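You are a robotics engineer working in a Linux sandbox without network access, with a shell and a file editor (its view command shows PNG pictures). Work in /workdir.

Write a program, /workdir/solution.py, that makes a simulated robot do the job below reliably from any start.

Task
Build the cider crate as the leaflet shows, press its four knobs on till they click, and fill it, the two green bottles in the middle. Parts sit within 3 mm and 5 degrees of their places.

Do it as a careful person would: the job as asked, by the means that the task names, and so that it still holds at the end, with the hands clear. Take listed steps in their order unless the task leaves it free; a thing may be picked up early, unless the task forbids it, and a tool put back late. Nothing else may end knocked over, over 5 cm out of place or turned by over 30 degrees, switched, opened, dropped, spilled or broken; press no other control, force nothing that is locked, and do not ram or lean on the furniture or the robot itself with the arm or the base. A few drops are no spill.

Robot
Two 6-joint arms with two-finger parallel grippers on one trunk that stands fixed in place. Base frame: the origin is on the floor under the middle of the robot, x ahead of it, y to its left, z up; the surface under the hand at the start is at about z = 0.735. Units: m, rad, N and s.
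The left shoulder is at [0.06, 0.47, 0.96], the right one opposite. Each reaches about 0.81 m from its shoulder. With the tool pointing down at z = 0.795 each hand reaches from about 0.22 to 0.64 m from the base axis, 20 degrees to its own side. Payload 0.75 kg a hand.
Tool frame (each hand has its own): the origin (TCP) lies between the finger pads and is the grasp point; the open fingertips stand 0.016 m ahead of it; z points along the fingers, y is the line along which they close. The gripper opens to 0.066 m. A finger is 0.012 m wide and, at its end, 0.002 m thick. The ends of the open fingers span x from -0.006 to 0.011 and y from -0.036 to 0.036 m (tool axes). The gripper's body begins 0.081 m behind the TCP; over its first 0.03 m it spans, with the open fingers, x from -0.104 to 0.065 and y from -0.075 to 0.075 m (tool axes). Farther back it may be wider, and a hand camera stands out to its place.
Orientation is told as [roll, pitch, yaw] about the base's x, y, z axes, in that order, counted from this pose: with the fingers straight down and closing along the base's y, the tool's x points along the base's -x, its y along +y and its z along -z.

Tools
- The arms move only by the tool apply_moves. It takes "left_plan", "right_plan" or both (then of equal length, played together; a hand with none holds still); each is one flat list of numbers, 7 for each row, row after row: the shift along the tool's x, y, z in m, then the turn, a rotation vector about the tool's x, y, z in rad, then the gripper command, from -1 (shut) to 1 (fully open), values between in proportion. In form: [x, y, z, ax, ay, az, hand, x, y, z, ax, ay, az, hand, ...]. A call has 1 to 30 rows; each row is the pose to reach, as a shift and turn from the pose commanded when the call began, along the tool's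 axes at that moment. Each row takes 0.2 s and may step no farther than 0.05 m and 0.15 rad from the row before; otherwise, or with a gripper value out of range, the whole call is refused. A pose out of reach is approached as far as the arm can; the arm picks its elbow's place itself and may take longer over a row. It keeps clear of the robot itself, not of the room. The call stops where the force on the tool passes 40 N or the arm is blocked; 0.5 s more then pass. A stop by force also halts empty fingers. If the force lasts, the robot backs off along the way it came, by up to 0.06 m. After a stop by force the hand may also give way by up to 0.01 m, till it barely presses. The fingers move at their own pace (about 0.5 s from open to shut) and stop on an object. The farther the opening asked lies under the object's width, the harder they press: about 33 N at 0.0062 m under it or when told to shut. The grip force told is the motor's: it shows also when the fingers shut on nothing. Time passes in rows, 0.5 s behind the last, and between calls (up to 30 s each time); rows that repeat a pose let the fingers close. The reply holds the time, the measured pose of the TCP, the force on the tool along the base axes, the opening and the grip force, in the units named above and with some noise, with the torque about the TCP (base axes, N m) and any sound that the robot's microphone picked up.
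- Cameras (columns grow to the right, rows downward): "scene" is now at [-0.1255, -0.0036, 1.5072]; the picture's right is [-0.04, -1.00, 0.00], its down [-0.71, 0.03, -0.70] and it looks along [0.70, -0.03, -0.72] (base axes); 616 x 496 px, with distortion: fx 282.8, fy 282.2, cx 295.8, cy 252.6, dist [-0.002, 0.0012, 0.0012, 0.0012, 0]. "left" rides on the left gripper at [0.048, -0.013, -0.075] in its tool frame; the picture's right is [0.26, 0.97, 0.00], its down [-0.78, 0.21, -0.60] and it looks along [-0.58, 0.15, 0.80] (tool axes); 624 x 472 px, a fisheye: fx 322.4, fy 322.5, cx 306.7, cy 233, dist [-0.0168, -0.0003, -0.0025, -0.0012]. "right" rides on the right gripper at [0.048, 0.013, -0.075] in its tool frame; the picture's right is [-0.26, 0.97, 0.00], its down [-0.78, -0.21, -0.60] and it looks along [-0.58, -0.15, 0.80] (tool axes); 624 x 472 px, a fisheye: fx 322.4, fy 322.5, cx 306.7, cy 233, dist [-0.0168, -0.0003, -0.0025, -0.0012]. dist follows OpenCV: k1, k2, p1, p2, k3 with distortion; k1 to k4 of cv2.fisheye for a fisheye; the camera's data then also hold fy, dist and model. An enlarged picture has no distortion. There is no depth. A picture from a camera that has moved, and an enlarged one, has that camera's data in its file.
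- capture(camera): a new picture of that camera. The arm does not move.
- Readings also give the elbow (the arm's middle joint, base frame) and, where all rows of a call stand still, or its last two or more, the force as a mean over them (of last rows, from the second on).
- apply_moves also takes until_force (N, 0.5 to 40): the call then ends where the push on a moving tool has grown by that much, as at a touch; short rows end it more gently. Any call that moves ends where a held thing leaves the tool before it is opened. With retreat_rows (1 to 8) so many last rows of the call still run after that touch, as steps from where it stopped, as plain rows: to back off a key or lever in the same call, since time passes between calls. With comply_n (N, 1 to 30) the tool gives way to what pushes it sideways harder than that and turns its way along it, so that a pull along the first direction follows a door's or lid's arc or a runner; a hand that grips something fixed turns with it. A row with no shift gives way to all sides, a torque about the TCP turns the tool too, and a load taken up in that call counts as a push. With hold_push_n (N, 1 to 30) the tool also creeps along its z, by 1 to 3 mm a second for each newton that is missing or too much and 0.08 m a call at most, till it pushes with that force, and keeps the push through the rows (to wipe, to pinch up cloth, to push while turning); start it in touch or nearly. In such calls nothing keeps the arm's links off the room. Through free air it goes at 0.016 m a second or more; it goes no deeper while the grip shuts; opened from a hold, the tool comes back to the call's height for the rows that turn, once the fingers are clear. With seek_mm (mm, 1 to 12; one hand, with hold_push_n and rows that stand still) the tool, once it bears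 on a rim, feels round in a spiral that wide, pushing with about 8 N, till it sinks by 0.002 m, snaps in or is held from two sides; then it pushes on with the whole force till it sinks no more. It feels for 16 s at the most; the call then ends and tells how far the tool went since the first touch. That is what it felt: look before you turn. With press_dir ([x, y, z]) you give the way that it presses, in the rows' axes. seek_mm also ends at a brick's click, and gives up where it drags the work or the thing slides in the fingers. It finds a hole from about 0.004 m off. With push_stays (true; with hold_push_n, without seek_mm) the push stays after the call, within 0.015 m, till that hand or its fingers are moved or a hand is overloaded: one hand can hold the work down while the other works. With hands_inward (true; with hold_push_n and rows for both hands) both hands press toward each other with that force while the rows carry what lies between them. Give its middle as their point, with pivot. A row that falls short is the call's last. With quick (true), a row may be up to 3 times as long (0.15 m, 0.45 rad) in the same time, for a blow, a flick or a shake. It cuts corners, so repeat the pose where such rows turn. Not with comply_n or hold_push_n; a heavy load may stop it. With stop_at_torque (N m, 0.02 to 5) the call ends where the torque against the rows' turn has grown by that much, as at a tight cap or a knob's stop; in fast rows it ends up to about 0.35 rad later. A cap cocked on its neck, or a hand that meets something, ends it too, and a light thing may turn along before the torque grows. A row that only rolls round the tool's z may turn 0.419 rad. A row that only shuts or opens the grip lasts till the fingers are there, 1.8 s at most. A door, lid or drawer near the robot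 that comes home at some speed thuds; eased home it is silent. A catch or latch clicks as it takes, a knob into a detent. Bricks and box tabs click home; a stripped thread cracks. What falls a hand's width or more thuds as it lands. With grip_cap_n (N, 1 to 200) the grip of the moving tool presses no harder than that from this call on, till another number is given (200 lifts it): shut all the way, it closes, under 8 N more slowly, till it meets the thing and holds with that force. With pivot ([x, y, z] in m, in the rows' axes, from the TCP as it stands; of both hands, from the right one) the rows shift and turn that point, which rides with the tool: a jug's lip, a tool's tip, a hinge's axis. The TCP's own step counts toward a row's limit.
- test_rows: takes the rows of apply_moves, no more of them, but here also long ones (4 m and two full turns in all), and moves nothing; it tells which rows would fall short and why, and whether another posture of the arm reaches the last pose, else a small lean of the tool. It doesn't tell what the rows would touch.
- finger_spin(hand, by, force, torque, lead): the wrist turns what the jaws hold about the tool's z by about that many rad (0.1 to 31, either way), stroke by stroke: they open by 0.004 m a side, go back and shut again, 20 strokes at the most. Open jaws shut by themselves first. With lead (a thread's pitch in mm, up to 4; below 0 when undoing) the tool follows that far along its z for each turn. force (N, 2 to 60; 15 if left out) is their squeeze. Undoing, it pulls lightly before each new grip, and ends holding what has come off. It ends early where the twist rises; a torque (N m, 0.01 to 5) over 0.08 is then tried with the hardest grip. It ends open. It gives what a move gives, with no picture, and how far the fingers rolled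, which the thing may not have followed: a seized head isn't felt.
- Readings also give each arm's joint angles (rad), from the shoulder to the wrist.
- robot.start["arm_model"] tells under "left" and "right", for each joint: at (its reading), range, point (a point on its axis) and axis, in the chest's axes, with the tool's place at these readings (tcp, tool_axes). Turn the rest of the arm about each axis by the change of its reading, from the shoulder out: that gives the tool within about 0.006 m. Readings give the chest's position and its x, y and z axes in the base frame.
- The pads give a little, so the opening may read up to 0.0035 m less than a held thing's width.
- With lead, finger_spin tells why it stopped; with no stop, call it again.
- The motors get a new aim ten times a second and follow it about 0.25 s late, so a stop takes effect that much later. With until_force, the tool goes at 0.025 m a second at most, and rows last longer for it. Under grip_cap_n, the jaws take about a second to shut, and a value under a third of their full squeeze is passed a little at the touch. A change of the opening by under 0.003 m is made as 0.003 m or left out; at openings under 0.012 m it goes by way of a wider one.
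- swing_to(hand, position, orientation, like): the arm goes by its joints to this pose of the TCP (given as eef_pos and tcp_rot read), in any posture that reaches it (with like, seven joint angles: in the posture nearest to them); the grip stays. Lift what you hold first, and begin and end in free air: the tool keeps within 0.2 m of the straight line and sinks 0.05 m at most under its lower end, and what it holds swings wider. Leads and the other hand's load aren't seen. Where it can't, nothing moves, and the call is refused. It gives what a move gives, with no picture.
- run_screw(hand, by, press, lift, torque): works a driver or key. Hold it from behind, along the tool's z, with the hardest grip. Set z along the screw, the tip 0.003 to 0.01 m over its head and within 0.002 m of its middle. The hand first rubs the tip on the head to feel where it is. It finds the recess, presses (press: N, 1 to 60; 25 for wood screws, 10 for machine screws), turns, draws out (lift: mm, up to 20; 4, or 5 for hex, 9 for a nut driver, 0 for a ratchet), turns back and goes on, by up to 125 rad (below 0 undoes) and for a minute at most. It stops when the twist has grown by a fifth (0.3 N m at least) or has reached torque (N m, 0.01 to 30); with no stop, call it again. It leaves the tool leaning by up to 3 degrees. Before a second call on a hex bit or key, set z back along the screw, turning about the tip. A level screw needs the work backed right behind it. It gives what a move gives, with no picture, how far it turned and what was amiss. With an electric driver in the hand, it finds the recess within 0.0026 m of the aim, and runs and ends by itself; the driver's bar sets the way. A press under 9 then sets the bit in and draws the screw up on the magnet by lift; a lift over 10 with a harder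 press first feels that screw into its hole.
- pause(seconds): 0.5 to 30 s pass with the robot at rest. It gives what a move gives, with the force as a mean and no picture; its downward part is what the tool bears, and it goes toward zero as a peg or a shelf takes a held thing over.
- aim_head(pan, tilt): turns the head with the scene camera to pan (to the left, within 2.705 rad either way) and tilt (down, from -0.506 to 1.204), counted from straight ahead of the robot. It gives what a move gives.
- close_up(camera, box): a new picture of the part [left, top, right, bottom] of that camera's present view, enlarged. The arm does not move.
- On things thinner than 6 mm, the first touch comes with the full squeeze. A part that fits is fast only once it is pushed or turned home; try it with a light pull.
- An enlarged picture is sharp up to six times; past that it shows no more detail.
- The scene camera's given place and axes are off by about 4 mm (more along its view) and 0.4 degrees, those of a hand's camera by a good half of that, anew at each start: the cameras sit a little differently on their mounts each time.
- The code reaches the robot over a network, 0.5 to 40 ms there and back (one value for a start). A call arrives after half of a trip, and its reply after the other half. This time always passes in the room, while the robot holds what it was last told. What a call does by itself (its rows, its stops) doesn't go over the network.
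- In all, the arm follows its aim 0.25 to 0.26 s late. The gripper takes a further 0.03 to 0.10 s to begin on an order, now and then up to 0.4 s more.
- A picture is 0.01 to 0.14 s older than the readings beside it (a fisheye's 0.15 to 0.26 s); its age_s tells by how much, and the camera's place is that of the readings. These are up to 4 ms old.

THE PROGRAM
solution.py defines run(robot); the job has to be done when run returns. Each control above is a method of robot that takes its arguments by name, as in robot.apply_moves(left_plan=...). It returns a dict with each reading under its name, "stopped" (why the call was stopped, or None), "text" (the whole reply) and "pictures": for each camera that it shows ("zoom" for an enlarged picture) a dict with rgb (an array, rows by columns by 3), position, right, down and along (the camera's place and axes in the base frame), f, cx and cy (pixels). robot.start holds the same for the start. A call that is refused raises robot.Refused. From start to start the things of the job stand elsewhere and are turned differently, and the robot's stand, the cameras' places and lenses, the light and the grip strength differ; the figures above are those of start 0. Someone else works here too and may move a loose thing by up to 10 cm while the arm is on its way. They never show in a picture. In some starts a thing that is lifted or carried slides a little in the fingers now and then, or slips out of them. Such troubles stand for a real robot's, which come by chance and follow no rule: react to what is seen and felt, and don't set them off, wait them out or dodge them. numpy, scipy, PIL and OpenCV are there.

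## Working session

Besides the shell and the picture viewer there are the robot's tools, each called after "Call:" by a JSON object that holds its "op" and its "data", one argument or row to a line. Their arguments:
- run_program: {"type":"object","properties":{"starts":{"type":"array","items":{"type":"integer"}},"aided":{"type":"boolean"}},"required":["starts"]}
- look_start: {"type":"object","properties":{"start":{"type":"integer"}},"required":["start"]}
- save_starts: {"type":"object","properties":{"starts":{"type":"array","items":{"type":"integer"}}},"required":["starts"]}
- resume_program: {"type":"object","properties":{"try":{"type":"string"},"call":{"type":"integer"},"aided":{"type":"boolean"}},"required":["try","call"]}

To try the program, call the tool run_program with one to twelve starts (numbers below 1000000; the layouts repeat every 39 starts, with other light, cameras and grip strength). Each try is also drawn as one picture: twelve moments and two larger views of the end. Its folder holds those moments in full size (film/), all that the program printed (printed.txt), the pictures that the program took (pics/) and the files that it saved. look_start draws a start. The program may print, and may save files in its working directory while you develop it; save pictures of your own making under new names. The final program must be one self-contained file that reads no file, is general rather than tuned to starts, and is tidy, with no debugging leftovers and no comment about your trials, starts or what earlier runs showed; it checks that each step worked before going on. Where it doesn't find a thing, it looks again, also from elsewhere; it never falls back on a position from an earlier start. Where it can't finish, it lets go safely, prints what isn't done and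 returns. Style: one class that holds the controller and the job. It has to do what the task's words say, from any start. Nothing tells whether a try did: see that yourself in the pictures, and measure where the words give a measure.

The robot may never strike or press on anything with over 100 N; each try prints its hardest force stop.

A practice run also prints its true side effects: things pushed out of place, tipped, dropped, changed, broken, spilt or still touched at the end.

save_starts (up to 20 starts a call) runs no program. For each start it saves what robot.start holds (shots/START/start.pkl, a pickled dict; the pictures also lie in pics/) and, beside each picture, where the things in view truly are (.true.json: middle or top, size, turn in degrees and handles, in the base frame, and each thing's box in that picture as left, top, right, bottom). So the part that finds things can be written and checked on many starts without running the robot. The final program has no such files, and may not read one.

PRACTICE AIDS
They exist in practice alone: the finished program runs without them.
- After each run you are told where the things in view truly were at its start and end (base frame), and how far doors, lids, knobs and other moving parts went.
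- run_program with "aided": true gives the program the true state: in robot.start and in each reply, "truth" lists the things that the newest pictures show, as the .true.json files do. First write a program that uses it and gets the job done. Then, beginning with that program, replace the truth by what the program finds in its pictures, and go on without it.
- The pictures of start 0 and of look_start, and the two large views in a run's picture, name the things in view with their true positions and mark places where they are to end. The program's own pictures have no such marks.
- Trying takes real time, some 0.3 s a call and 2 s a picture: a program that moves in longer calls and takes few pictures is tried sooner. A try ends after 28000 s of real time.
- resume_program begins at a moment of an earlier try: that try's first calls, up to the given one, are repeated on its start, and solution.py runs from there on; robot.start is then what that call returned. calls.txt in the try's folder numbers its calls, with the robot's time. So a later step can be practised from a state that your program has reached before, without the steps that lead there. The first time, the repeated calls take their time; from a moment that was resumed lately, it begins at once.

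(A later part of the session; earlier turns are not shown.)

```bash
cd /workdir; cat src/p2_finding.py; grep -n "def " src/p5_job.py src/p4_kit.py src/p1_geometry.py src/p3_arms.py
```

```text
# ---------------------------------------------------------------- finding things by colour

CELL = 0.002                                        # side of a cell of the maps of the table
MAP_CORNER, MAP_SIZE = np.array([0.05, -0.95]), (500, 950)
MAP_POINTS = MAP_CORNER + CELL * np.moveaxis(np.indices(MAP_SIZE), 0, -1)

# What shows each kind from above: colour, half length, half width, height and least match.
MARKS = {
    "leaflet": ("white", 0.205, 0.008, 0.005, 0.20),
    "crate": ("warm", 0.125, 0.090, 0.014, 0.45),
    "long": ("warm", 0.123, 0.013, 0.015, 0.40),
    "short": ("green", 0.089, 0.013, 0.015, 0.40),
    "divider": ("white", 0.066, 0.006, 0.062, 0.30),
    "bottle": ("warm", 0.014, 0.014, 0.166, 0.35),
    "knob": ("yellow", 0.012, 0.012, 0.014, 0.30),
}
ROUND = ("bottle", "knob")


def colour_masks(image):
    """Which pixels have the colours of the kit, once the picture is balanced on the table."""
    def hues(colours):
        red, green, blue = np.moveaxis(np.log(colours + 8), -1, 0)
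        return red - green, blue - green, colours.max(-1)

    redness, blueness, level = hues(image)
    table = image[(redness > 0.22) & (blueness > -0.2) & (level > 50)]
    if len(table) > 5000:
        redness, blueness, level = hues(image * (RED / np.median(table, 0)).astype(np.float32))
    return {"table": (redness > 0.2) & (blueness > -0.15) & (level > 78),
            "warm": (np.abs(redness - 0.1) < 0.23) & (blueness < -0.06) & (level > 110),
            "yellow": (np.abs(redness - 0.1) < 0.25) & (blueness < -0.5) & (level > 90),
            "green": (redness < -0.2) & (blueness > -0.4) & (level > 70),
            "white": (np.abs(redness) < 0.15) & (blueness > -0.07) & (level > 120)}


def colour_map(views, colour, height):
    """Where a level plane shows the colour and no known thing or arm is in the way."""
    points = np.dstack([MAP_POINTS, np.full(MAP_SIZE, TABLE + height)])
    result = np.zeros(MAP_SIZE, bool)
    for view in views:
        eye = view.body.pose @ view.mount
        seen = carry(inverse(eye), points)
        pixels = project(view.picture, seen)
        shown = sample(colour_masks(view.image)[colour].astype(np.float32), pixels) > 0.5
        shown &= in_picture(view.picture, seen, pixels, 1) & ~result
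        rays = points[shown] - eye[:3, 3]
        depth, _, owner = cast(view.things + view.robot, eye[:3, 3], unit(rays))
        shown[shown] = (owner < 0) | (depth > length(rays) + 0.03)
        result |= shown
    return result


def sightings(views, kind, table, count):
    """The likeliest places of things of a kind that stand on the table, the best one first."""
    colour, half_length, half_width, height, least = MARKS[kind]
    shown = colour_map(views, colour, height).astype(np.float32)
    rim = 0.007
    half = int((np.hypot(half_length, half_width) + 2 * rim) / CELL)
    offsets = CELL * (np.moveaxis(np.indices((2 * half + 1,) * 2), 0, -1) - half)
    best, best_yaw = np.zeros((2, *MAP_SIZE))
    for yaw in [0.0] if kind in ROUND else np.radians(np.arange(-180, 0, 4)):
        local = np.abs(offsets @ about(2, yaw)[:2, :2])
        outside = (length(local) - half_length if kind in ROUND else
                   (local - (half_length, half_width)).max(-1))
        inner, ring = outside < 0, (outside > 0.002) & (outside < 0.002 + rim)
        match = cv2.filter2D(shown, -1, (inner / inner.sum() - ring / ring.sum()).astype(np.float32))
        best_yaw[match > best] = yaw
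        best = np.maximum(match, best)
    best *= table > 0.01
    places = []
    while len(places) < count and best.max() > least:
        cell = np.unravel_index(best.argmax(), MAP_SIZE)
        places.append(upright(*MAP_POINTS[cell], TABLE, best_yaw[cell]))
        local = np.abs((MAP_POINTS - MAP_POINTS[cell]) @ places[-1][:2, :2])
        best[(local < (half_length + 0.008, half_width + 0.008)).all(-1)] = 0
    return places


def glass_colour(views, bottle):
    """Whether a bottle is green or brown, from its neck and shoulder."""
    angle, height = np.meshgrid(np.linspace(0, 2 * np.pi, 24), np.linspace(0.10, 0.155, 12))
    radius = np.interp(height, (0.099, 0.138), (BOTTLE_RADIUS, 0.012))
    points = carry(bottle.pose, np.dstack([radius * np.cos(angle), radius * np.sin(angle), height]))
    votes = 0
    for view in views:
        eye = view.body.pose @ view.mount
        seen, rays = carry(inverse(eye), points), (points - eye[:3, 3]).reshape(-1, 3)
        pixels = project(view.picture, seen)
        clear = cast(view.things + view.robot, eye[:3, 3], unit(rays))[0] > length(rays) - 0.002
        colours = sample(view.image, pixels)[in_picture(view.picture, seen, pixels) &
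                                             clear.reshape(angle.shape)]
        votes += np.sign(colours[:, 1] - colours[:, 0]).sum()
    return "green" if votes > 0 else "brown"


def turn_in_slot(view, place, others):
    """How far a divider is turned from its place, going by the dark gaps beside its top.

    Only what shows against the crate counts, since the bottles mirror the divider.
    """
    angles = np.radians(np.arange(-10, 10.1, 0.5))
    along, side, across = np.meshgrid(np.arange(-0.062, 0.063, 0.001), (-1, 1), (0, 0.0024, 0.0045))
    top = np.stack([along, side * across, 0 * along + DIVIDER_HEIGHT], -1).reshape(-1, 3)
    points, eye = carry(place @ upright(0, 0, 0, angles), top), view.body.pose @ view.mount
    light = np.log(20 + sample(view.image, project(view.picture, carry(inverse(eye), points))).min(-1))
    steps = np.clip(np.minimum(light[:, 0::3], light[:, 1::3]) - light[:, 2::3], -0.3, 1)
    bodies, rays = others + view.robot, (points[:, 1::3] - eye[:3, 3]).reshape(-1, 3)
    depth, _, owner = cast(bodies, eye[:3, 3], unit(rays))
    glass = [number for number, body in enumerate(bodies) if body.glass]
    clear = (depth > length(rays) + 0.002) & ~np.isin(owner, glass)
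    return angles[((steps * clear.reshape(steps.shape)).sum(1) - 100 * angles ** 2).argmax()]


def table_top(view):
    """Map of how far inside the table's edge each cell lies; the table stands square to the robot."""
    shown = colour_map([view], "table", 0)
    rows = slice(175, 350)
    for _ in range(2):
        columns = best_stretch(shown[rows].mean(0))
        rows = best_stretch(shown[:, columns].mean(1))
    inside = np.zeros(MAP_SIZE, np.uint8)
    inside[rows, columns] = 1
    return CELL * cv2.distanceTransform(inside, cv2.DIST_L2, 5)


def best_stretch(shares):
    """The run of a map's rows or columns in which a good share of the cells is marked."""
    total = np.cumsum(shares - 0.3)
    end = (total - np.minimum.accumulate(total)).argmax()
    return slice(total[:end + 1].argmin() + 1, end + 1)
src/p5_job.py:25:    def __init__(self, robot):
src/p5_job.py:38:    def new_arm(self, name):
src/p5_job.py:51:    def note(self, reply):
src/p5_job.py:62:    def update_links(self, arm):
src/p5_job.py:68:    def swing(self, arm, command):
src/p5_job.py:76:    def stay(self, arm):
src/p5_job.py:80:    def send(self, arm, commands, **options):
src/p5_job.py:98:    def follow(self, arm, joints, free=True, push=0.0):
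src/p5_job.py:131:    def move(self, arm, goal, free=True):
src/p5_job.py:134:    def lower(self, arm, frame, goal, stops, span):
src/p5_job.py:158:    def set_grip(self, arm, opening):
src/p5_job.py:162:    def holds(self, arm):
src/p5_job.py:166:    def other(self, arm):
src/p5_job.py:169:    def others(self, thing):
src/p5_job.py:174:    def with_riders(self, thing):
src/p5_job.py:177:    def over_crate(self, thing):
src/p5_job.py:181:    def weight(self, thing):
src/p5_job.py:184:    def route(self, arm, start, goal, thing=None, seat=None):
src/p5_job.py:211:    def travel(self, arm, goal):
src/p5_job.py:217:    def rest_pose(self, arm):
src/p5_job.py:220:    def park(self, arm):
src/p5_job.py:226:    def view(self, picture, body, mount):
src/p5_job.py:233:    def hand_view(self, arm):
src/p5_job.py:239:    def scene_view(self, points):
src/p5_job.py:248:    def table_views(self):
src/p5_job.py:252:    def all_of(self, kind):
src/p5_job.py:255:    def parts(self):
src/p5_job.py:258:    def forget(self, thing):
src/p5_job.py:261:    def settle(self, views, thing, spread, reach=16):
src/p5_job.py:280:    def search(self, views, kind):
src/p5_job.py:306:    def find_crate(self, views):
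src/p5_job.py:322:    def missing(self):
src/p5_job.py:325:    def survey(self):
src/p5_job.py:343:    def place_rack(self):
src/p5_job.py:351:    def look_around(self):
src/p5_job.py:363:    def start_up(self):
src/p5_job.py:381:    def find_mount(self, arm):
src/p5_job.py:389:    def look(self, arm, beliefs=(), scene=()):
src/p5_job.py:420:    def check(self, fit, needed):
src/p5_job.py:435:    def open_sites(self):
src/p5_job.py:439:    def under_way(self):
src/p5_job.py:443:    def loose(self, site):
src/p5_job.py:445:        def fitting(things):
src/p5_job.py:450:    def free_sites(self):
src/p5_job.py:457:    def next_sites(self):
src/p5_job.py:467:    def effort(self, arm, spec, tools, costs, load, rise, maps):
src/p5_job.py:486:    def grip_costs(self, thing, places, maps):
src/p5_job.py:492:    def plan(self, thing, goals, rise, penalties=0.0):
src/p5_job.py:519:    def lift_off(self, arm, thing, tool):
src/p5_job.py:534:    def best_way(self, ways):
src/p5_job.py:547:    def ways_in(self, things, sites, penalties=None):
src/p5_job.py:556:    def onward(self, places, sites):
src/p5_job.py:568:    def ways_aside(self, thing, sites=(), shunned=()):
src/p5_job.py:590:    def at_station(self):
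src/p5_job.py:593:    def ways_on(self, sites):
src/p5_job.py:605:    def make_room(self, things):
src/p5_job.py:616:    def next_way(self):
src/p5_job.py:633:    def must_move_on(self):
src/p5_job.py:636:    def rehearse(self, station, passing, limit):
src/p5_job.py:652:    def crate_handling(self):
src/p5_job.py:655:    def rough_costs(self, frames):
src/p5_job.py:682:    def choose_station(self, patience):
src/p5_job.py:698:    def grasp(self, way):
src/p5_job.py:714:    def approach(self, way):
src/p5_job.py:725:    def lift(self, arm):
src/p5_job.py:735:    def release(self, arm, place):
src/p5_job.py:745:    def measure_held(self, arm, bases):
src/p5_job.py:758:    def slide_down(self, arm, goal):
src/p5_job.py:771:    def set_down(self, way, base, target):
src/p5_job.py:796:    def touch(self, thing, spots, manner="bottle"):
src/p5_job.py:821:    def press(self, knob):
src/p5_job.py:837:    def rub(self, arm, thing, shift):
src/p5_job.py:846:    def roll_over(self, slat):
src/p5_job.py:854:    def drag(self, thing):
src/p5_job.py:870:    def arrived(self, way):
src/p5_job.py:881:    def inspect(self, way, base, target):
src/p5_job.py:897:    def straighten(self, way, target, shove=None):
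src/p5_job.py:907:    def make_sure(self, way, base, target):
src/p5_job.py:918:    def transfer(self, way):
src/p5_job.py:942:    def sight(self, divider):
src/p5_job.py:963:    def square_up(self, divider):
src/p5_job.py:989:    def succeed(self):
src/p5_job.py:994:    def lodge(self, thing):
src/p5_job.py:1004:    def recover(self):
src/p5_job.py:1028:    def unpressed(self):
src/p5_job.py:1031:    def unsquared(self):
src/p5_job.py:1034:    def out_of_reach(self, thing):
src/p5_job.py:1039:    def advance(self):
src/p5_job.py:1063:    def work(self):
src/p5_job.py:1087:    def let_go(self, arm):
src/p5_job.py:1099:    def run(self):
src/p5_job.py:1115:def run(robot):
src/p4_kit.py:5:def part(count, width=0.0, weight=0.0, top=0.0, grip=0.0, offsets=(0,), leans=(0,), room=(0, 0)):
src/p4_kit.py:59:def grips_for(kind):
src/p4_kit.py:69:def turns_of(kind):
src/p4_kit.py:75:def all_grips(kind):
src/p4_kit.py:81:def room_in_crate(kind, where, step):
src/p4_kit.py:90:def rough_effort(arm, kind, places, room, rise, tops=None):
src/p4_kit.py:106:def alike(a, b, distance):
src/p4_kit.py:111:def footprint(form, frames, half=None):
src/p4_kit.py:117:def overlap(many, one):
src/p4_kit.py:124:def in_the_way(thing, frames, other):
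src/p4_kit.py:131:def spots_on(table, form, spacing, headings):
src/p1_geometry.py:42:def turn(vector):
src/p1_geometry.py:46:def turn_of(matrix):
src/p1_geometry.py:50:def about(axis, angles):
src/p1_geometry.py:61:def pose(place=(0, 0, 0), axes=np.eye(3)):
src/p1_geometry.py:68:def upright(x, y, z, yaw=0.0):
src/p1_geometry.py:72:def inverse(a):
src/p1_geometry.py:76:def carry(a, points):
src/p1_geometry.py:82:def shifted(a, by):
src/p1_geometry.py:86:def raised(a, by):
src/p1_geometry.py:90:def twist(a):
src/p1_geometry.py:94:def untwist(six):
src/p1_geometry.py:98:def yaw_of(a):
src/p1_geometry.py:103:def tilt_of(a):
src/p1_geometry.py:107:def wrap(angle, period=2 * np.pi):
src/p1_geometry.py:111:def length(vectors):
src/p1_geometry.py:115:def unit(vectors):
src/p1_geometry.py:126:def block(low, high, colour):
src/p1_geometry.py:131:def wedge(first, second, colour):
src/p1_geometry.py:137:def lathe(profile, colour, x=0.0, y=0.0):
src/p1_geometry.py:143:def shape(blocks=(), cones=()):
src/p1_geometry.py:175:def slat_shape(kind, colour):
src/p1_geometry.py:183:def slat_on_edge(kind, colour):
src/p1_geometry.py:188:def crate_shape():
src/p1_geometry.py:199:def bottle_shape(colour):
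src/p1_geometry.py:227:def hand_shape(opening_mm):
src/p1_geometry.py:244:def link_shape(span, half_width):
src/p1_geometry.py:248:def body_of(form, where, kind=None):
src/p1_geometry.py:254:def ride_along(bodies):
src/p1_geometry.py:260:def hit_shape(form, origin, rays):
src/p1_geometry.py:296:def cast(bodies, origin, rays, rims=None):
src/p1_geometry.py:322:def outline(form, eye):
src/p1_geometry.py:341:def camera_pose(picture):
src/p1_geometry.py:346:def project(picture, points):
src/p1_geometry.py:367:def in_picture(picture, points, pixels, border=4):
src/p1_geometry.py:374:def sample(image, pixels):
src/p1_geometry.py:380:def hue(colours):
src/p1_geometry.py:386:def expected_edges(view, targets, reach):
src/p1_geometry.py:436:def edge_offsets(edges, targets, slots):
src/p1_geometry.py:457:def belief(body, spread, base=None, expected=None):
src/p1_geometry.py:468:def belief_terms(beliefs, slots):
src/p1_geometry.py:487:def edge_peaks(edges, reach):
src/p1_geometry.py:496:def search_step(views, targets, slots, beliefs, reach):
src/p1_geometry.py:523:def fit_poses(views, targets, beliefs, reaches=(16,)):
src/p1_geometry.py:533:    def take(step):
src/p1_geometry.py:565:def refit(fit, group, starts, beliefs):
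src/p1_geometry.py:570:    def support(result):
src/p1_geometry.py:584:def agreement(fit, body):
src/p1_geometry.py:590:def confirmed(fit, body):
src/p1_geometry.py:595:def refuted(fit, body):
src/p3_arms.py:25:def link_poses(arm, joints):
src/p3_arms.py:36:def wrist_of(arm, tools):
src/p3_arms.py:40:def joints_of(arm, tools):
src/p3_arms.py:54:def true_tool(arm, joints, errors):
src/p3_arms.py:59:def joints_for(arm, tools):
src/p3_arms.py:66:def error_slopes(arm):
src/p3_arms.py:73:def joint_lag(arm, joints, headings, load):
src/p3_arms.py:88:def gentle_joints(arm, frame, goal, span):
src/p3_arms.py:109:def burden(arm, tools, load):
src/p3_arms.py:119:def stretch(arm, tools, load):
src/p3_arms.py:126:def strain(arm, tools, load):
src/p3_arms.py:138:def tool_at(place, yaw, lean=0.0):
src/p3_arms.py:143:def sweep(arm, start, end, step):
src/p3_arms.py:156:def within_reach(arm, tools, reach):
src/p3_arms.py:164:def within_strength(arm, tools, load):
src/p3_arms.py:173:def slowed(arm, joints):
src/p3_arms.py:190:def solids(form):
src/p3_arms.py:208:def height_maps(bodies):
src/p3_arms.py:224:def read_map(maps, points):
src/p3_arms.py:229:def crowding(maps, points):
src/p3_arms.py:234:def skin(form, spacing=0.012):
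src/p3_arms.py:247:def hand_skin(opening_mm):
src/p3_arms.py:253:def arm_points(arm, tools, opening):
```

```bash
cd /workdir; ls runs/050_start257 runs/056_start257 | head -80; ls dev
```

```text
runs/050_start257:
calls.txt
film
film.png
log.txt
look_0010.jpg
look_0010.pkl
look_0014.jpg
look_0014.pkl
look_0018.jpg
look_0018.pkl
look_0028.jpg
look_0028.pkl
look_0036.jpg
look_0036.pkl
look_0039.jpg
look_0039.pkl
look_0050.jpg
look_0050.pkl
look_0060.jpg
look_0060.pkl
look_0063.jpg
look_0063.pkl
look_0073.jpg
look_0073.pkl
look_0081.jpg
look_0081.pkl
look_0086.jpg
look_0086.pkl
look_0094.jpg
look_0094.pkl
look_0117.jpg
look_0117.pkl
look_0119.jpg
look_0119.pkl
look_0128.jpg
look_0128.pkl
look_0149.jpg
look_0149.pkl
look_0154.jpg
look_0154.pkl
look_0163.jpg
look_0163.pkl
look_0185.jpg
look_0185.pkl
look_0188.jpg
look_0188.pkl
look_0198.jpg
look_0198.pkl
look_0219.jpg
look_0219.pkl
look_0222.jpg
look_0222.pkl
look_0231.jpg
look_0231.pkl
look_0248.jpg
look_0248.pkl
look_0251.jpg
look_0251.pkl
look_0260.jpg
look_0260.pkl
look_0277.jpg
look_0277.pkl
look_0280.jpg
look_0280.pkl
look_0289.jpg
look_0289.pkl
look_0307.jpg
look_0307.pkl
look_0310.jpg
look_0310.pkl
look_0319.jpg
look_0319.pkl
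look_0335.jpg
look_0335.pkl
look_0337.jpg
look_0337.pkl
look_0346.jpg
look_0346.pkl
look_0359.jpg
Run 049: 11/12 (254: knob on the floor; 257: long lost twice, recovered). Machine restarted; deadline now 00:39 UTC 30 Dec
dev/final_048.py = tested clean file (23/24). Run 050 = debug rerun of 254, 257 (+ same layouts 293, 332)
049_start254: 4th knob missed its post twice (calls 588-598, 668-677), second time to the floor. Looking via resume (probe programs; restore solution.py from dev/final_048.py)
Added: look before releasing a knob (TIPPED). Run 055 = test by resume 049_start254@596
__pycache__
b1.py
base.py
c1.py
dbg.py
e1.py
e2.py
e3.py
e4.py
ed.py
ed1.py
end049.txt
ev.py
ev10.py
ev2.py
ev3.py
ev4.py
ev5.py
ev6.py
ev7.py
ev8.py
ev9.py
f1.py
f2.py
f3.py
final_048.py
k2.py
k3.py
kall
kin.py
ko.py
ko2.py
ko3.py
lay.py
lg
m1.py
m2.py
m3.py
mk.py
mklay.py
old_p4.py
plot.py
probe.py
r1.py
relook.py
sol.py
src_bak_1
src_bak_10
src_bak_11
src_bak_12
src_bak_2
src_bak_3
src_bak_4
src_bak_5
src_bak_6
src_bak_7
src_bak_8
src_bak_9
st.py
sv.py
t1.py
t10.py
t11.py
t12.py
t13.py
t14.py
t15.py
t16.py
t17.py
t18.py
t19.py
t2.py
t20.py
t21.py
t22.py
t23.py
t24.py
t25.py
t28.py
t29.py
t3.py
t4.py
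t5.py
t6.py
t7.py
t8.py
t9.py
tb.py
tb2.py
top.py
tq.py
tr.py
u1.py
u2.py
u3.py
u4.py
u5.py
u6.py
viz.py
x1.py
x10.py
x12.py
x2.py
x3.py
x4.py
x5.py
x6.py
x7.py
x8.py
x9.py
```

```bash
cd /workdir; sed -n 1,440p src/p5_job.py
```

```text
# ---------------------------------------------------------------- the job

ON_TABLE = np.array([1, 1, 0.02, 0.05, 0.05, 8])    # a spread, scaled by that of the position
IN_HAND = np.array([0.001, 0.0006, 0.001, 0.006, 0.007, 0.006])     # along the tool's axes
SLIDING = np.array([0.004, 0.0006, 0.004, 0.01, 0.05, 0.01])
ALONG_PADS = np.array([1, 0, 1, 0, 1, 0])           # the errors that shutting fingers leave as they are
RESTING = np.array([0.002, 0.002, 0.0006, 0.003, 0.003, 0.03])      # along a part's own axes
ASKEW = np.array([0.008, 0.008, 0.008, 0.1, 0.1, 0.1])
TIPS = pose((0.006, 0, 0.016))          # where the shut fingers touch things, in the tool frame
SOUGHT = ("long", "short", "leaflet", "divider", "bottle", "knob")      # in this order
SEATED = 0.003, np.radians(5)           # how far a part may be off its place, and turned
TIPPED = 0.3                            # a knob that leans more has missed the tip of its post
LANDING = [(0.011, None), (0.006, 0.002), (0.003, 0.001)]       # a bottle's last stops over its place
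SHOVE = 0.0015                          # how far a bottle goes past its place to turn a divider back
RUB_PUSH = 8                            # N; enough to take a thing along under the fingertips
PATIENCE = 70                           # moves and fresh looks, at the most
LOOKOUTS = [(0.47, 0.3), (0.44, 0.5), (0.42, 0.12), (0.3, 0.35)]     # on either side of the table


class CrateBuilder:
    """Keeps the model of the table and of both arms, and does the job with it."""

    def __init__(self, robot):
        self.robot = robot
        self.things = []
        self.crate = body_of(SHAPES["crate"], pose(), "crate")
        self.head = self.head_belief = self.lens = self.table = None
        self.station = None                 # where the crate is to stand while it is built
        self.passing = False                # whether it stands there only for the dividers
        self.fresh = False                  # whether nothing has been moved since the last survey
        self.setbacks = 0                   # since the last part went into its place
        self.room = {site.name: room_in_crate(site.kind, site.pose, site.step) for site in SITES}
        self.arms = {name: self.new_arm(name) for name in HANDS}
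        self.note(robot.start)

    def new_arm(self, name):
        start = self.robot.start
        hand = body_of(None, pose())
        return Record(
            name=name, shoulder=np.add(start["chest position"], start["arm_model"][name]["point"][1]),
            errors=np.zeros(len(ERROR_SPREAD)), doubt=np.diag(ERROR_SPREAD ** 2), last_look=pose(),
            command=None, headings=np.ones(6), trims=np.zeros((2, 6)), failures=[],
            grip=FULL_OPENING, held=None, load=0.0, mount=None, hand=hand,
            links=[body_of(link_shape(UPPER_ARM, 0.045), pose()),
                   body_of(link_shape(FOREARM, 0.036), pose()), hand])

    # ------------------------------------------------------------ moving

    def note(self, reply):
        """Take in the readings of a reply. A snap comes from the knob that a hand is at."""
        for name, arm in self.arms.items():
            axes = Rotation.from_euler("xyz", reply[name + "_tcp_rot"]).as_matrix() @ DOWN
            arm.reading = pose(reply[name + "_eef_pos"], axes)
            arm.joints = joints_of(arm, arm.reading)
            arm.opening = reply[name + "_opening"]
            self.update_links(arm)
            for knob in self.all_of("knob") if "snap" in str(reply.get("heard")) else ():
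                knob.pressed |= length((knob.pose - arm.hand.pose)[:3, 3]) < 0.08 and self.over_crate(knob)

    def update_links(self, arm):
        arm.links[0].pose, arm.links[1].pose, _ = link_poses(arm, arm.joints + arm.errors[:6])
        arm.hand.pose = true_tool(arm, arm.joints, arm.errors)
        arm.hand.shape = hand_shape(round(1000 * arm.opening, 1))
        ride_along(self.things)

    def swing(self, arm, command):
        """Go by the joints to a commanded pose; rows are counted from it afterwards."""
        orientation = Rotation.from_matrix(command[:3, :3] @ DOWN).as_euler("xyz")
        reply = self.robot.swing_to(hand=arm.name, position=command[:3, 3].tolist(),
                                    orientation=orientation.tolist())
        self.note(reply)
        arm.command = arm.reading if reply["stopped"] else command

    def stay(self, arm):
        """Command the arm to where it is; a stop or a pose out of reach leaves its command unknown."""
        self.swing(arm, link_poses(arm, arm.joints + joint_lag(arm, arm.joints[None], 0, arm.load)[0])[2])

    def send(self, arm, commands, **options):
        """Command a series of poses, in as many rows and calls as that takes."""
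        poses = [arm.command]
        for command in commands:
            start, step = poses[-1], twist(inverse(poses[-1]) @ command)
            count = 1 + int(max(length(step[:3]) / 0.045, length(step[3:]) / 0.13))
            poses += [start @ untwist(step * (k + 1) / count) for k in range(count)]
        for first in range(1, len(poses), 22):
            chunk, back = poses[first:first + 22], inverse(arm.command)
            rows = [(*twist(back @ command), 2 * arm.grip / FULL_OPENING - 1) for command in chunk]
            reply = self.robot.apply_moves(**{arm.name + "_plan": np.ravel(rows).tolist()}, **options)
            self.note(reply)
            arm.command = chunk[-1]
            if reply["stopped"]:
                self.stay(arm)
                break
        return reply

    def follow(self, arm, joints, free=True, push=0.0):
        """Take the arm through rows of joint readings, leading each joint by what it will lag.

        In free air, what the joints still miss at the end trims that lead for later moves.
        """
        for _ in range(10):
            rows = slowed(arm, joints) if arm.load > HEAVY else joints
            rows, last, headings = np.vstack([rows, rows[-1], rows[-1]]), arm.joints, []
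            for row in rows:
                moving = np.abs(row - last) > 0.0012
                arm.headings = np.where(moving, np.sign(row - last), arm.headings)
                last = np.where(moving, row, last)
                headings.append(arm.headings)
            headings = np.array(headings)
            if push and len(joints) == 1:
                headings = np.sign(np.round(joint_lag(arm, rows, 0, -push) - joint_lag(arm, rows, 0, 0), 3))
            aims = rows + joint_lag(arm, rows, headings, arm.load - push)
            aims += np.where(headings > 0, arm.trims[1], arm.trims[0])
            aims[:, 2] = np.maximum(aims[:, 2], CRANK + 0.15)
            reply = self.send(arm, link_poses(arm, aims)[2])
            labouring = arm.load > HEAVY and burden(arm, arm.reading, arm.load) > EASY_BURDEN
            if not (reply["stopped"] and labouring and self.holds(arm)):
                break
            joints = joints[length(joints - arm.joints).argmin():]
        if reply["stopped"]:
            raise RuntimeError(f"the {arm.name} arm was stopped: {reply['stopped']}")
        if free and np.abs(joints[-1] - arm.joints).max() > 0.15:
            raise RuntimeError(f"the {arm.name} arm fell short")
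        if free:
            gains = 0.6 + 0.25 * np.outer((-1, 1), arm.headings)
            arm.trims = np.clip(arm.trims + gains * (joints[-1] - arm.joints), -0.04, 0.04)
        return reply

    def move(self, arm, goal, free=True):
        self.follow(arm, joints_for(arm, sweep(arm, arm.hand.pose, goal, 0.012)), free)

    def lower(self, arm, frame, goal, stops, span):
        """Ease a frame on the tool down onto its goal, and return how far above it it ended.

        stops are pairs of a height and of how far off the frame may be there, sideways. With
        None for that, it may be touching something, and is not pulled into line.
        """
        trims = arm.trims
        for height, slack in stops:
            for _ in range(5 if slack else 1):
                self.follow(arm, [gentle_joints(arm, frame, raised(goal, height), span)])
                if not slack:
                    arm.trims = np.clip(arm.trims, trims - 0.005, trims + 0.005)
                here = arm.hand.pose @ frame
                miss = (here - goal)[:3, 3]
                if miss[2] > height + 0.007:
                    arm.trims = trims
                    return miss[2]
                if slack and length(miss[:2]) + span * abs(wrap(yaw_of(here) - yaw_of(goal))) < slack:
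                    break
            if slack:
                trims = arm.trims
        arm.trims = trims
        return miss[2]

    def set_grip(self, arm, opening):
        arm.grip = min(opening, FULL_OPENING)
        self.send(arm, [arm.command])

    def holds(self, arm):
        """Whether the thing that a hand has gripped is still between its fingers."""
        return arm.opening > 0.6 * KIT[arm.held.kind].width

    def other(self, arm):
        return self.arms[HANDS[arm.name == HANDS[0]]]

    def others(self, thing):
        """The things that are neither this one nor riding on it."""
        return [other for other in self.things
                if other is not thing and (thing is None or other.carrier is not thing)]

    def with_riders(self, thing):
        return [thing] + [other for other in self.things if other.carrier is thing]

    def over_crate(self, thing):
        place = carry(inverse(self.crate.pose), thing.pose[:3, 3])
        return thing is not self.crate and not self.crate.carrier and all(np.abs(place[:2]) < self.crate.shape.high[:2])

    def weight(self, thing):
        return sum(KIT[other.kind].weight for other in self.with_riders(thing))

    def route(self, arm, start, goal, thing=None, seat=None):
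        """The best way up, across and down between two poses, or None if there is none."""
        maps = height_maps(self.others(thing))
        load = np.zeros((0, 3)) if thing is None else carry(seat, skin(thing.shape))
        opening = max(arm.opening, arm.grip) if thing is None else KIT[thing.kind].width
        best, least, weight = None, np.inf, 0 if thing is None else self.weight(thing)
        for lift, reach in product((0, 0.02, 0.045, 0.075, 0.11, 0.15, 0.19), (0.575, 0.53, 0.48)):
            level = max(start[2, 3], goal[2, 3]) + lift
            corners = [start, raised(start, level - start[2, 3]), raised(goal, level - goal[2, 3]), goal]
            legs = [sweep(arm, a, b, 0.012) for a, b in zip(corners, corners[1:])]
            path = np.concatenate([legs[0], legs[0][-1:], legs[1], legs[1][-1:], legs[2]])
            limits = [length(wrist_of(arm, end)) - 0.8 * length(path[:, :3, 3] - end[:3, 3]) for end in (start, goal)]
            path = within_reach(arm, path, np.maximum(reach, np.maximum(*limits)))
            gone = [length(path[:, :3, 3] - end[:3, 3]) for end in (start, goal)]
            forced = (np.minimum(*gone) < 0.015) | (np.arange(len(path)) < len(legs[0]))    # no choice there
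            strains = np.minimum(strain(arm, path, weight), np.where(gone[0] < 0.04, 3, np.inf))
            cost = 3 * length(np.diff(path[:, :3, 3], axis=0)).sum() + strains.mean()
            if cost >= least or np.abs(np.diff(joints_for(arm, path), axis=0)).max() > 0.35:
                continue
            points = np.concatenate([arm_points(arm, path, opening), carry(path, load)], 1)
            under_way = np.minimum(*[length(path[:, :2, 3] - end[:2, 3]) for end in (start, goal)])
            points[..., 2] -= np.minimum(0.5 * under_way, 0.014)[:, None]
            cost += np.minimum(crowding(maps, points), np.where(forced, 3, np.inf)).sum()
            if cost < least:
                best, least = path, cost
        return best

    def travel(self, arm, goal):
        path = self.route(arm, arm.hand.pose, goal, arm.held, arm.held and arm.held.seat)
        if path is None:
            raise RuntimeError(f"the {arm.name} arm has no way to {goal[:3, 3].round(3)}")
        self.follow(arm, joints_for(arm, path[::-2][::-1]))

    def rest_pose(self, arm):
        return tool_at(arm.shoulder + (0.2, 0.08 * np.sign(arm.shoulder[1]), 0.08), 0.0)

    def park(self, arm):
        if length(arm.hand.pose[:3, 3] - self.rest_pose(arm)[:3, 3]) > 0.05:
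            self.travel(arm, self.rest_pose(arm))

    # ------------------------------------------------------------ seeing

    def view(self, picture, body, mount):
        built = [thing for thing in self.things if thing.site or thing is self.crate]
        rims = cv2.morphologyEx(height_maps(built)[0], cv2.MORPH_CLOSE, np.ones((31, 31), np.uint8))
        return Record(picture=picture, body=body, mount=mount, things=self.things, rims=rims,
                      image=cv2.GaussianBlur(picture["rgb"].astype(np.float32), (0, 0), 0.7),
                      robot=[link for arm in self.arms.values() for link in arm.links])

    def hand_view(self, arm):
        picture = self.robot.capture(camera=arm.name)["pictures"][arm.name]
        if arm.mount is None:
            arm.mount = inverse(arm.reading) @ camera_pose(picture)
        return self.view(picture, arm.hand, arm.mount)

    def scene_view(self, points):
        """A close-up from the head that takes in these points."""
        pixels = project(self.lens, carry(inverse(self.head.pose), points))
        low, high, whole = pixels.min(0), pixels.max(0), np.array(self.lens["rgb"].shape[1::-1])
        size = whole * np.clip(((high - low + 8) / whole).max(), 1 / 6, 1)
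        corner = np.clip((low + high - size) / 2, 0, whole - size)
        reply = self.robot.close_up(camera="scene", box=[int(v) for v in (*corner, *(corner + size))])
        return self.view(reply["pictures"]["zoom"], self.head, pose())

    def table_views(self):
        return [self.scene_view([(x, y, z) for x, z in ((0.2, TABLE), (0.82, TABLE + 0.18)) for y in band])
                for band in ((0.1, 0.7), (-0.25, 0.3), (-0.7, -0.1))]

    def all_of(self, kind):
        return [thing for thing in self.things if thing.kind == kind]

    def parts(self):
        return [thing for thing in self.things if thing.kind not in ("rack", "leaflet")]

    def forget(self, thing):
        self.things[:] = self.others(thing)

    def settle(self, views, thing, spread, reach=16):
        """Fit one thing on the table, with whatever rides on it, to the views.

        The first thing of all has to tell the errors of the head's camera as well. A slat that
        fits badly is also tried on its other side.
        """
        group = self.with_riders(thing)
        ride_along(group[1:])
        beliefs = [belief(thing, spread * ON_TABLE)] + [self.head_belief] * (len(self.things) == 1)
        fit = fit_poses(views, group, beliefs, (reach,))
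        if thing.kind in SLAT_LENGTH and agreement(fit, thing) < 0.75:
            before = thing.shape, thing.on_edge, thing.pose
            thing.shape, thing.on_edge = SHAPES[thing.kind + " on edge" * (not thing.on_edge)], not thing.on_edge
            other = fit_poses(views, group, beliefs, (reach,))
            if agreement(other, thing) > max(agreement(fit, thing) + 0.15, 0.6):
                return other
            thing.shape, thing.on_edge, thing.pose = before
        return fit

    def search(self, views, kind):
        """Add things of a kind that show in the views and are not known yet, the clearest first."""
        found, rack = [], self.all_of("rack")
        for place in sightings(views, kind, self.table, KIT[kind].count + 3):
            if kind == "divider" and (not rack or length((place - rack[0].pose)[:3, 3]) < 0.05):
                place = raised(place, RACK_BED)
            thing = body_of(SHAPES.get(kind, SHAPES["brown"]), place, kind)
            self.things.append(thing)
            if kind == "bottle":
                thing.glass = glass_colour(views, thing)
                thing.shape = SHAPES[thing.glass]
            if kind in ("leaflet", "divider"):
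                self.settle(views, thing, np.array([0.03, 0.006, 0.006, 0.006, 0.006, 0.006]), 50)
            fit = self.settle(views, thing, 0.006)
            self.forget(thing)
            if confirmed(fit, thing):
                found.append((agreement(fit, thing) * np.trace(fit.found[id(thing)]) ** 0.3, thing))
        for _, thing in sorted(found, key=lambda pair: -pair[0]):
            tops = height_maps([other for other in self.things if other.kind != "rack"])[0]
            inside = carry(thing.pose, 0.8 * thing.shape.points)
            if kind in self.missing() and (inside[:, 2] < read_map(tops, inside)).mean() < 0.1:
                self.things.append(thing)
        for thing in self.all_of(kind):
            if not thing.carrier:
                self.settle(views, thing, 0.004)

    def find_crate(self, views):
        """Find the crate by its colour, or else near where it was, with what is built on it."""
        last, group = self.crate.pose, [thing for thing in self.things if thing.carrier is self.crate]
        self.forget(self.crate)
        places = sightings(views, "crate", self.table, 3)
        self.things += [self.crate, *group]
        shifts = sorted(product(np.arange(-0.12, 0.13, 0.03), repeat=2), key=length)
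        for place in places + [shifted(last, (x, y, 0)) for x, y in shifts if group]:
            self.crate.pose = upright(*place[:3, 3], yaw_of(last) + wrap(yaw_of(place) - yaw_of(last), np.pi))
            self.settle(views, self.crate, 0.012, 36)
            if confirmed(self.settle(views, self.crate, 0.003), self.crate):
                return
        self.crate.pose = last
        ride_along(self.things)
        raise RuntimeError("the crate is not to be seen")

    def missing(self):
        return [kind for kind in SOUGHT if len(self.all_of(kind)) < KIT[kind].count]

    def survey(self):
        """Check the whole table from the head, and look for whatever is gone or not yet known."""
        for arm in self.arms.values():
            self.park(arm)
        views = self.table_views()
        for thing in self.parts():
            if not thing.carrier and thing is not self.crate and refuted(self.settle(views, thing, 0.003), thing):
                self.forget(thing)
        crate = self.crate
        if not (self.all_of("crate") and (crate.carrier or confirmed(self.settle(views, crate, 0.003), crate))):
            self.find_crate(views)
        for kind in (kind for _ in range(3) for kind in self.missing()):
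            self.search(views, kind)
            standing = [belief(thing, 0.004 * ON_TABLE) for thing in self.parts() if not thing.carrier]
            fit_poses(views, self.parts(), [self.head_belief, *standing], ())
        self.place_rack()
        self.fresh = True

    def place_rack(self):
        """The rack is known by the two dividers that stand in it."""
        places = [thing.pose for thing in self.all_of("divider") if not thing.carrier]
        if len(places) == 2 and length((places[0] - places[1])[:3, 3]) < 0.06:
            self.things[:] = [thing for thing in self.things if thing.kind != "rack"]
            middle = (places[0] + places[1])[:2, 3] / 2
            self.things.append(body_of(SHAPES["rack"], upright(*middle, TABLE, yaw_of(places[0])), "rack"))

    def look_around(self):
        """Search with the hands' cameras for what the head cannot see."""
        for (x, y), arm in product(LOOKOUTS, sorted(self.arms.values(), key=lambda arm: arm.shoulder[1])):
            if set(self.missing()) - {"leaflet"}:
                self.park(self.other(arm))
                self.travel(arm, tool_at((x, y * np.sign(arm.shoulder[1]), 1.0), 0.0, 0.15))
                views = self.look(arm).views
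                for kind in self.missing():
                    self.search(views, kind)
        for kind in set(self.missing()) - {"leaflet"}:
            raise RuntimeError(f"a {kind} is not to be found")

    def start_up(self):
        """Swing the arms out of the head's sight, find the things and learn the cameras' errors."""
        for arm in self.arms.values():
            self.swing(arm, self.rest_pose(arm))
        self.robot.aim_head(pan=0.0, tilt=0.92)
        self.lens = self.robot.capture(camera="scene")["pictures"]["scene"]
        self.head = body_of(None, camera_pose(self.lens))
        self.head_belief = belief(self.head, (0.004, 0.004, 0.009, 0.007, 0.007, 0.007))
        overview = self.view(self.lens, self.head, pose())
        self.table = table_top(overview)
        self.survey()
        self.table = table_top(overview)
        for arm in self.arms.values():
            self.travel(arm, tool_at(arm.shoulder * (1, 0.75, 1) + (0.26, 0, 0.04), 0.0))
            self.find_mount(arm)
            self.look(arm)
            self.park(arm)

    def find_mount(self, arm):
        """Measure where the camera sits on the hand, from the open fingers in its picture."""
        view = self.hand_view(arm)
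        camera = body_of(None, arm.hand.pose @ arm.mount)
        view.body, view.mount, view.things = camera, pose(), []
        fit_poses([view], [arm.hand], [belief(camera, [0.003] * 3 + [0.004] * 3)], (24, 10))
        arm.mount = inverse(arm.hand.pose) @ camera.pose

    def look(self, arm, beliefs=(), scene=()):
        """Measure the hand, and the things that have beliefs, against all that is in sight.

        The hand's own camera is used, and the head's as well if there are things to aim it at.
        What is seen of the hand corrects the arm's errors, as in a Kalman filter.
        """
        moved = twist(inverse(arm.last_look) @ arm.reading)
        keep = np.exp(-(length(moved[:3]) + 0.2 * length(moved[3:])) / 0.12)
        fading = np.ones(len(arm.errors))
        fading[PASSING] = keep
        arm.errors = arm.errors * fading
        arm.doubt = arm.doubt * np.outer(fading, fading) + np.diag((1 - fading ** 2) * ERROR_SPREAD ** 2)
        arm.last_look = arm.reading
        self.update_links(arm)
        views = [self.hand_view(arm)]
        if scene:
            views.append(self.scene_view(np.vstack([carry(body.pose, body.shape.points) for body in scene])))
        slopes = error_slopes(arm)
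        doubt, before = slopes @ arm.doubt @ slopes.T, arm.hand.pose
        reach = int(np.clip(900 * np.sqrt(np.trace(doubt[3:, 3:])), 18, 50))
        fit = fit_poses(views, [*self.parts(), arm.hand], [belief(arm.hand, doubt), *beliefs], (reach, 12))
        gain = arm.doubt @ slopes.T @ np.linalg.inv(doubt)
        settled = fit.scatter[id(arm.hand)] + np.diag([0.0004] * 3 + [0.002] * 3) ** 2
        arm.errors = arm.errors + gain @ twist(inverse(before) @ arm.hand.pose)
        arm.doubt = arm.doubt + gain @ (settled - doubt) @ gain.T
        for thing in self.things:
            if thing.carrier:
                thing.seat = inverse(thing.carrier.pose) @ thing.pose
        self.update_links(arm)
        return Record(views=views, **vars(fit))

    def check(self, fit, needed):
        """Make sure that a look showed the needed things, and left none of the others in doubt."""
        for thing in self.parts():
            if any(thing is other for other in needed):
                gone = refuted(fit, thing) or not (self.fresh or confirmed(fit, thing))
            else:
                gone = (not self.fresh and not thing.carrier and refuted(fit, thing) and
                        refuted(self.settle(fit.views, thing, 0.003), thing))
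            if gone:
                if not thing.site and thing is not self.crate:
                    self.forget(thing)
                raise RuntimeError(f"a {thing.kind} is not where it was")

    # ------------------------------------------------------------ planning

    def open_sites(self):
        taken = {thing.site for thing in self.things}
        return [site for site in SITES if site.name not in taken]

    def under_way(self):
        """The things that are in a hand, or wait in the crate for the other hand."""
```

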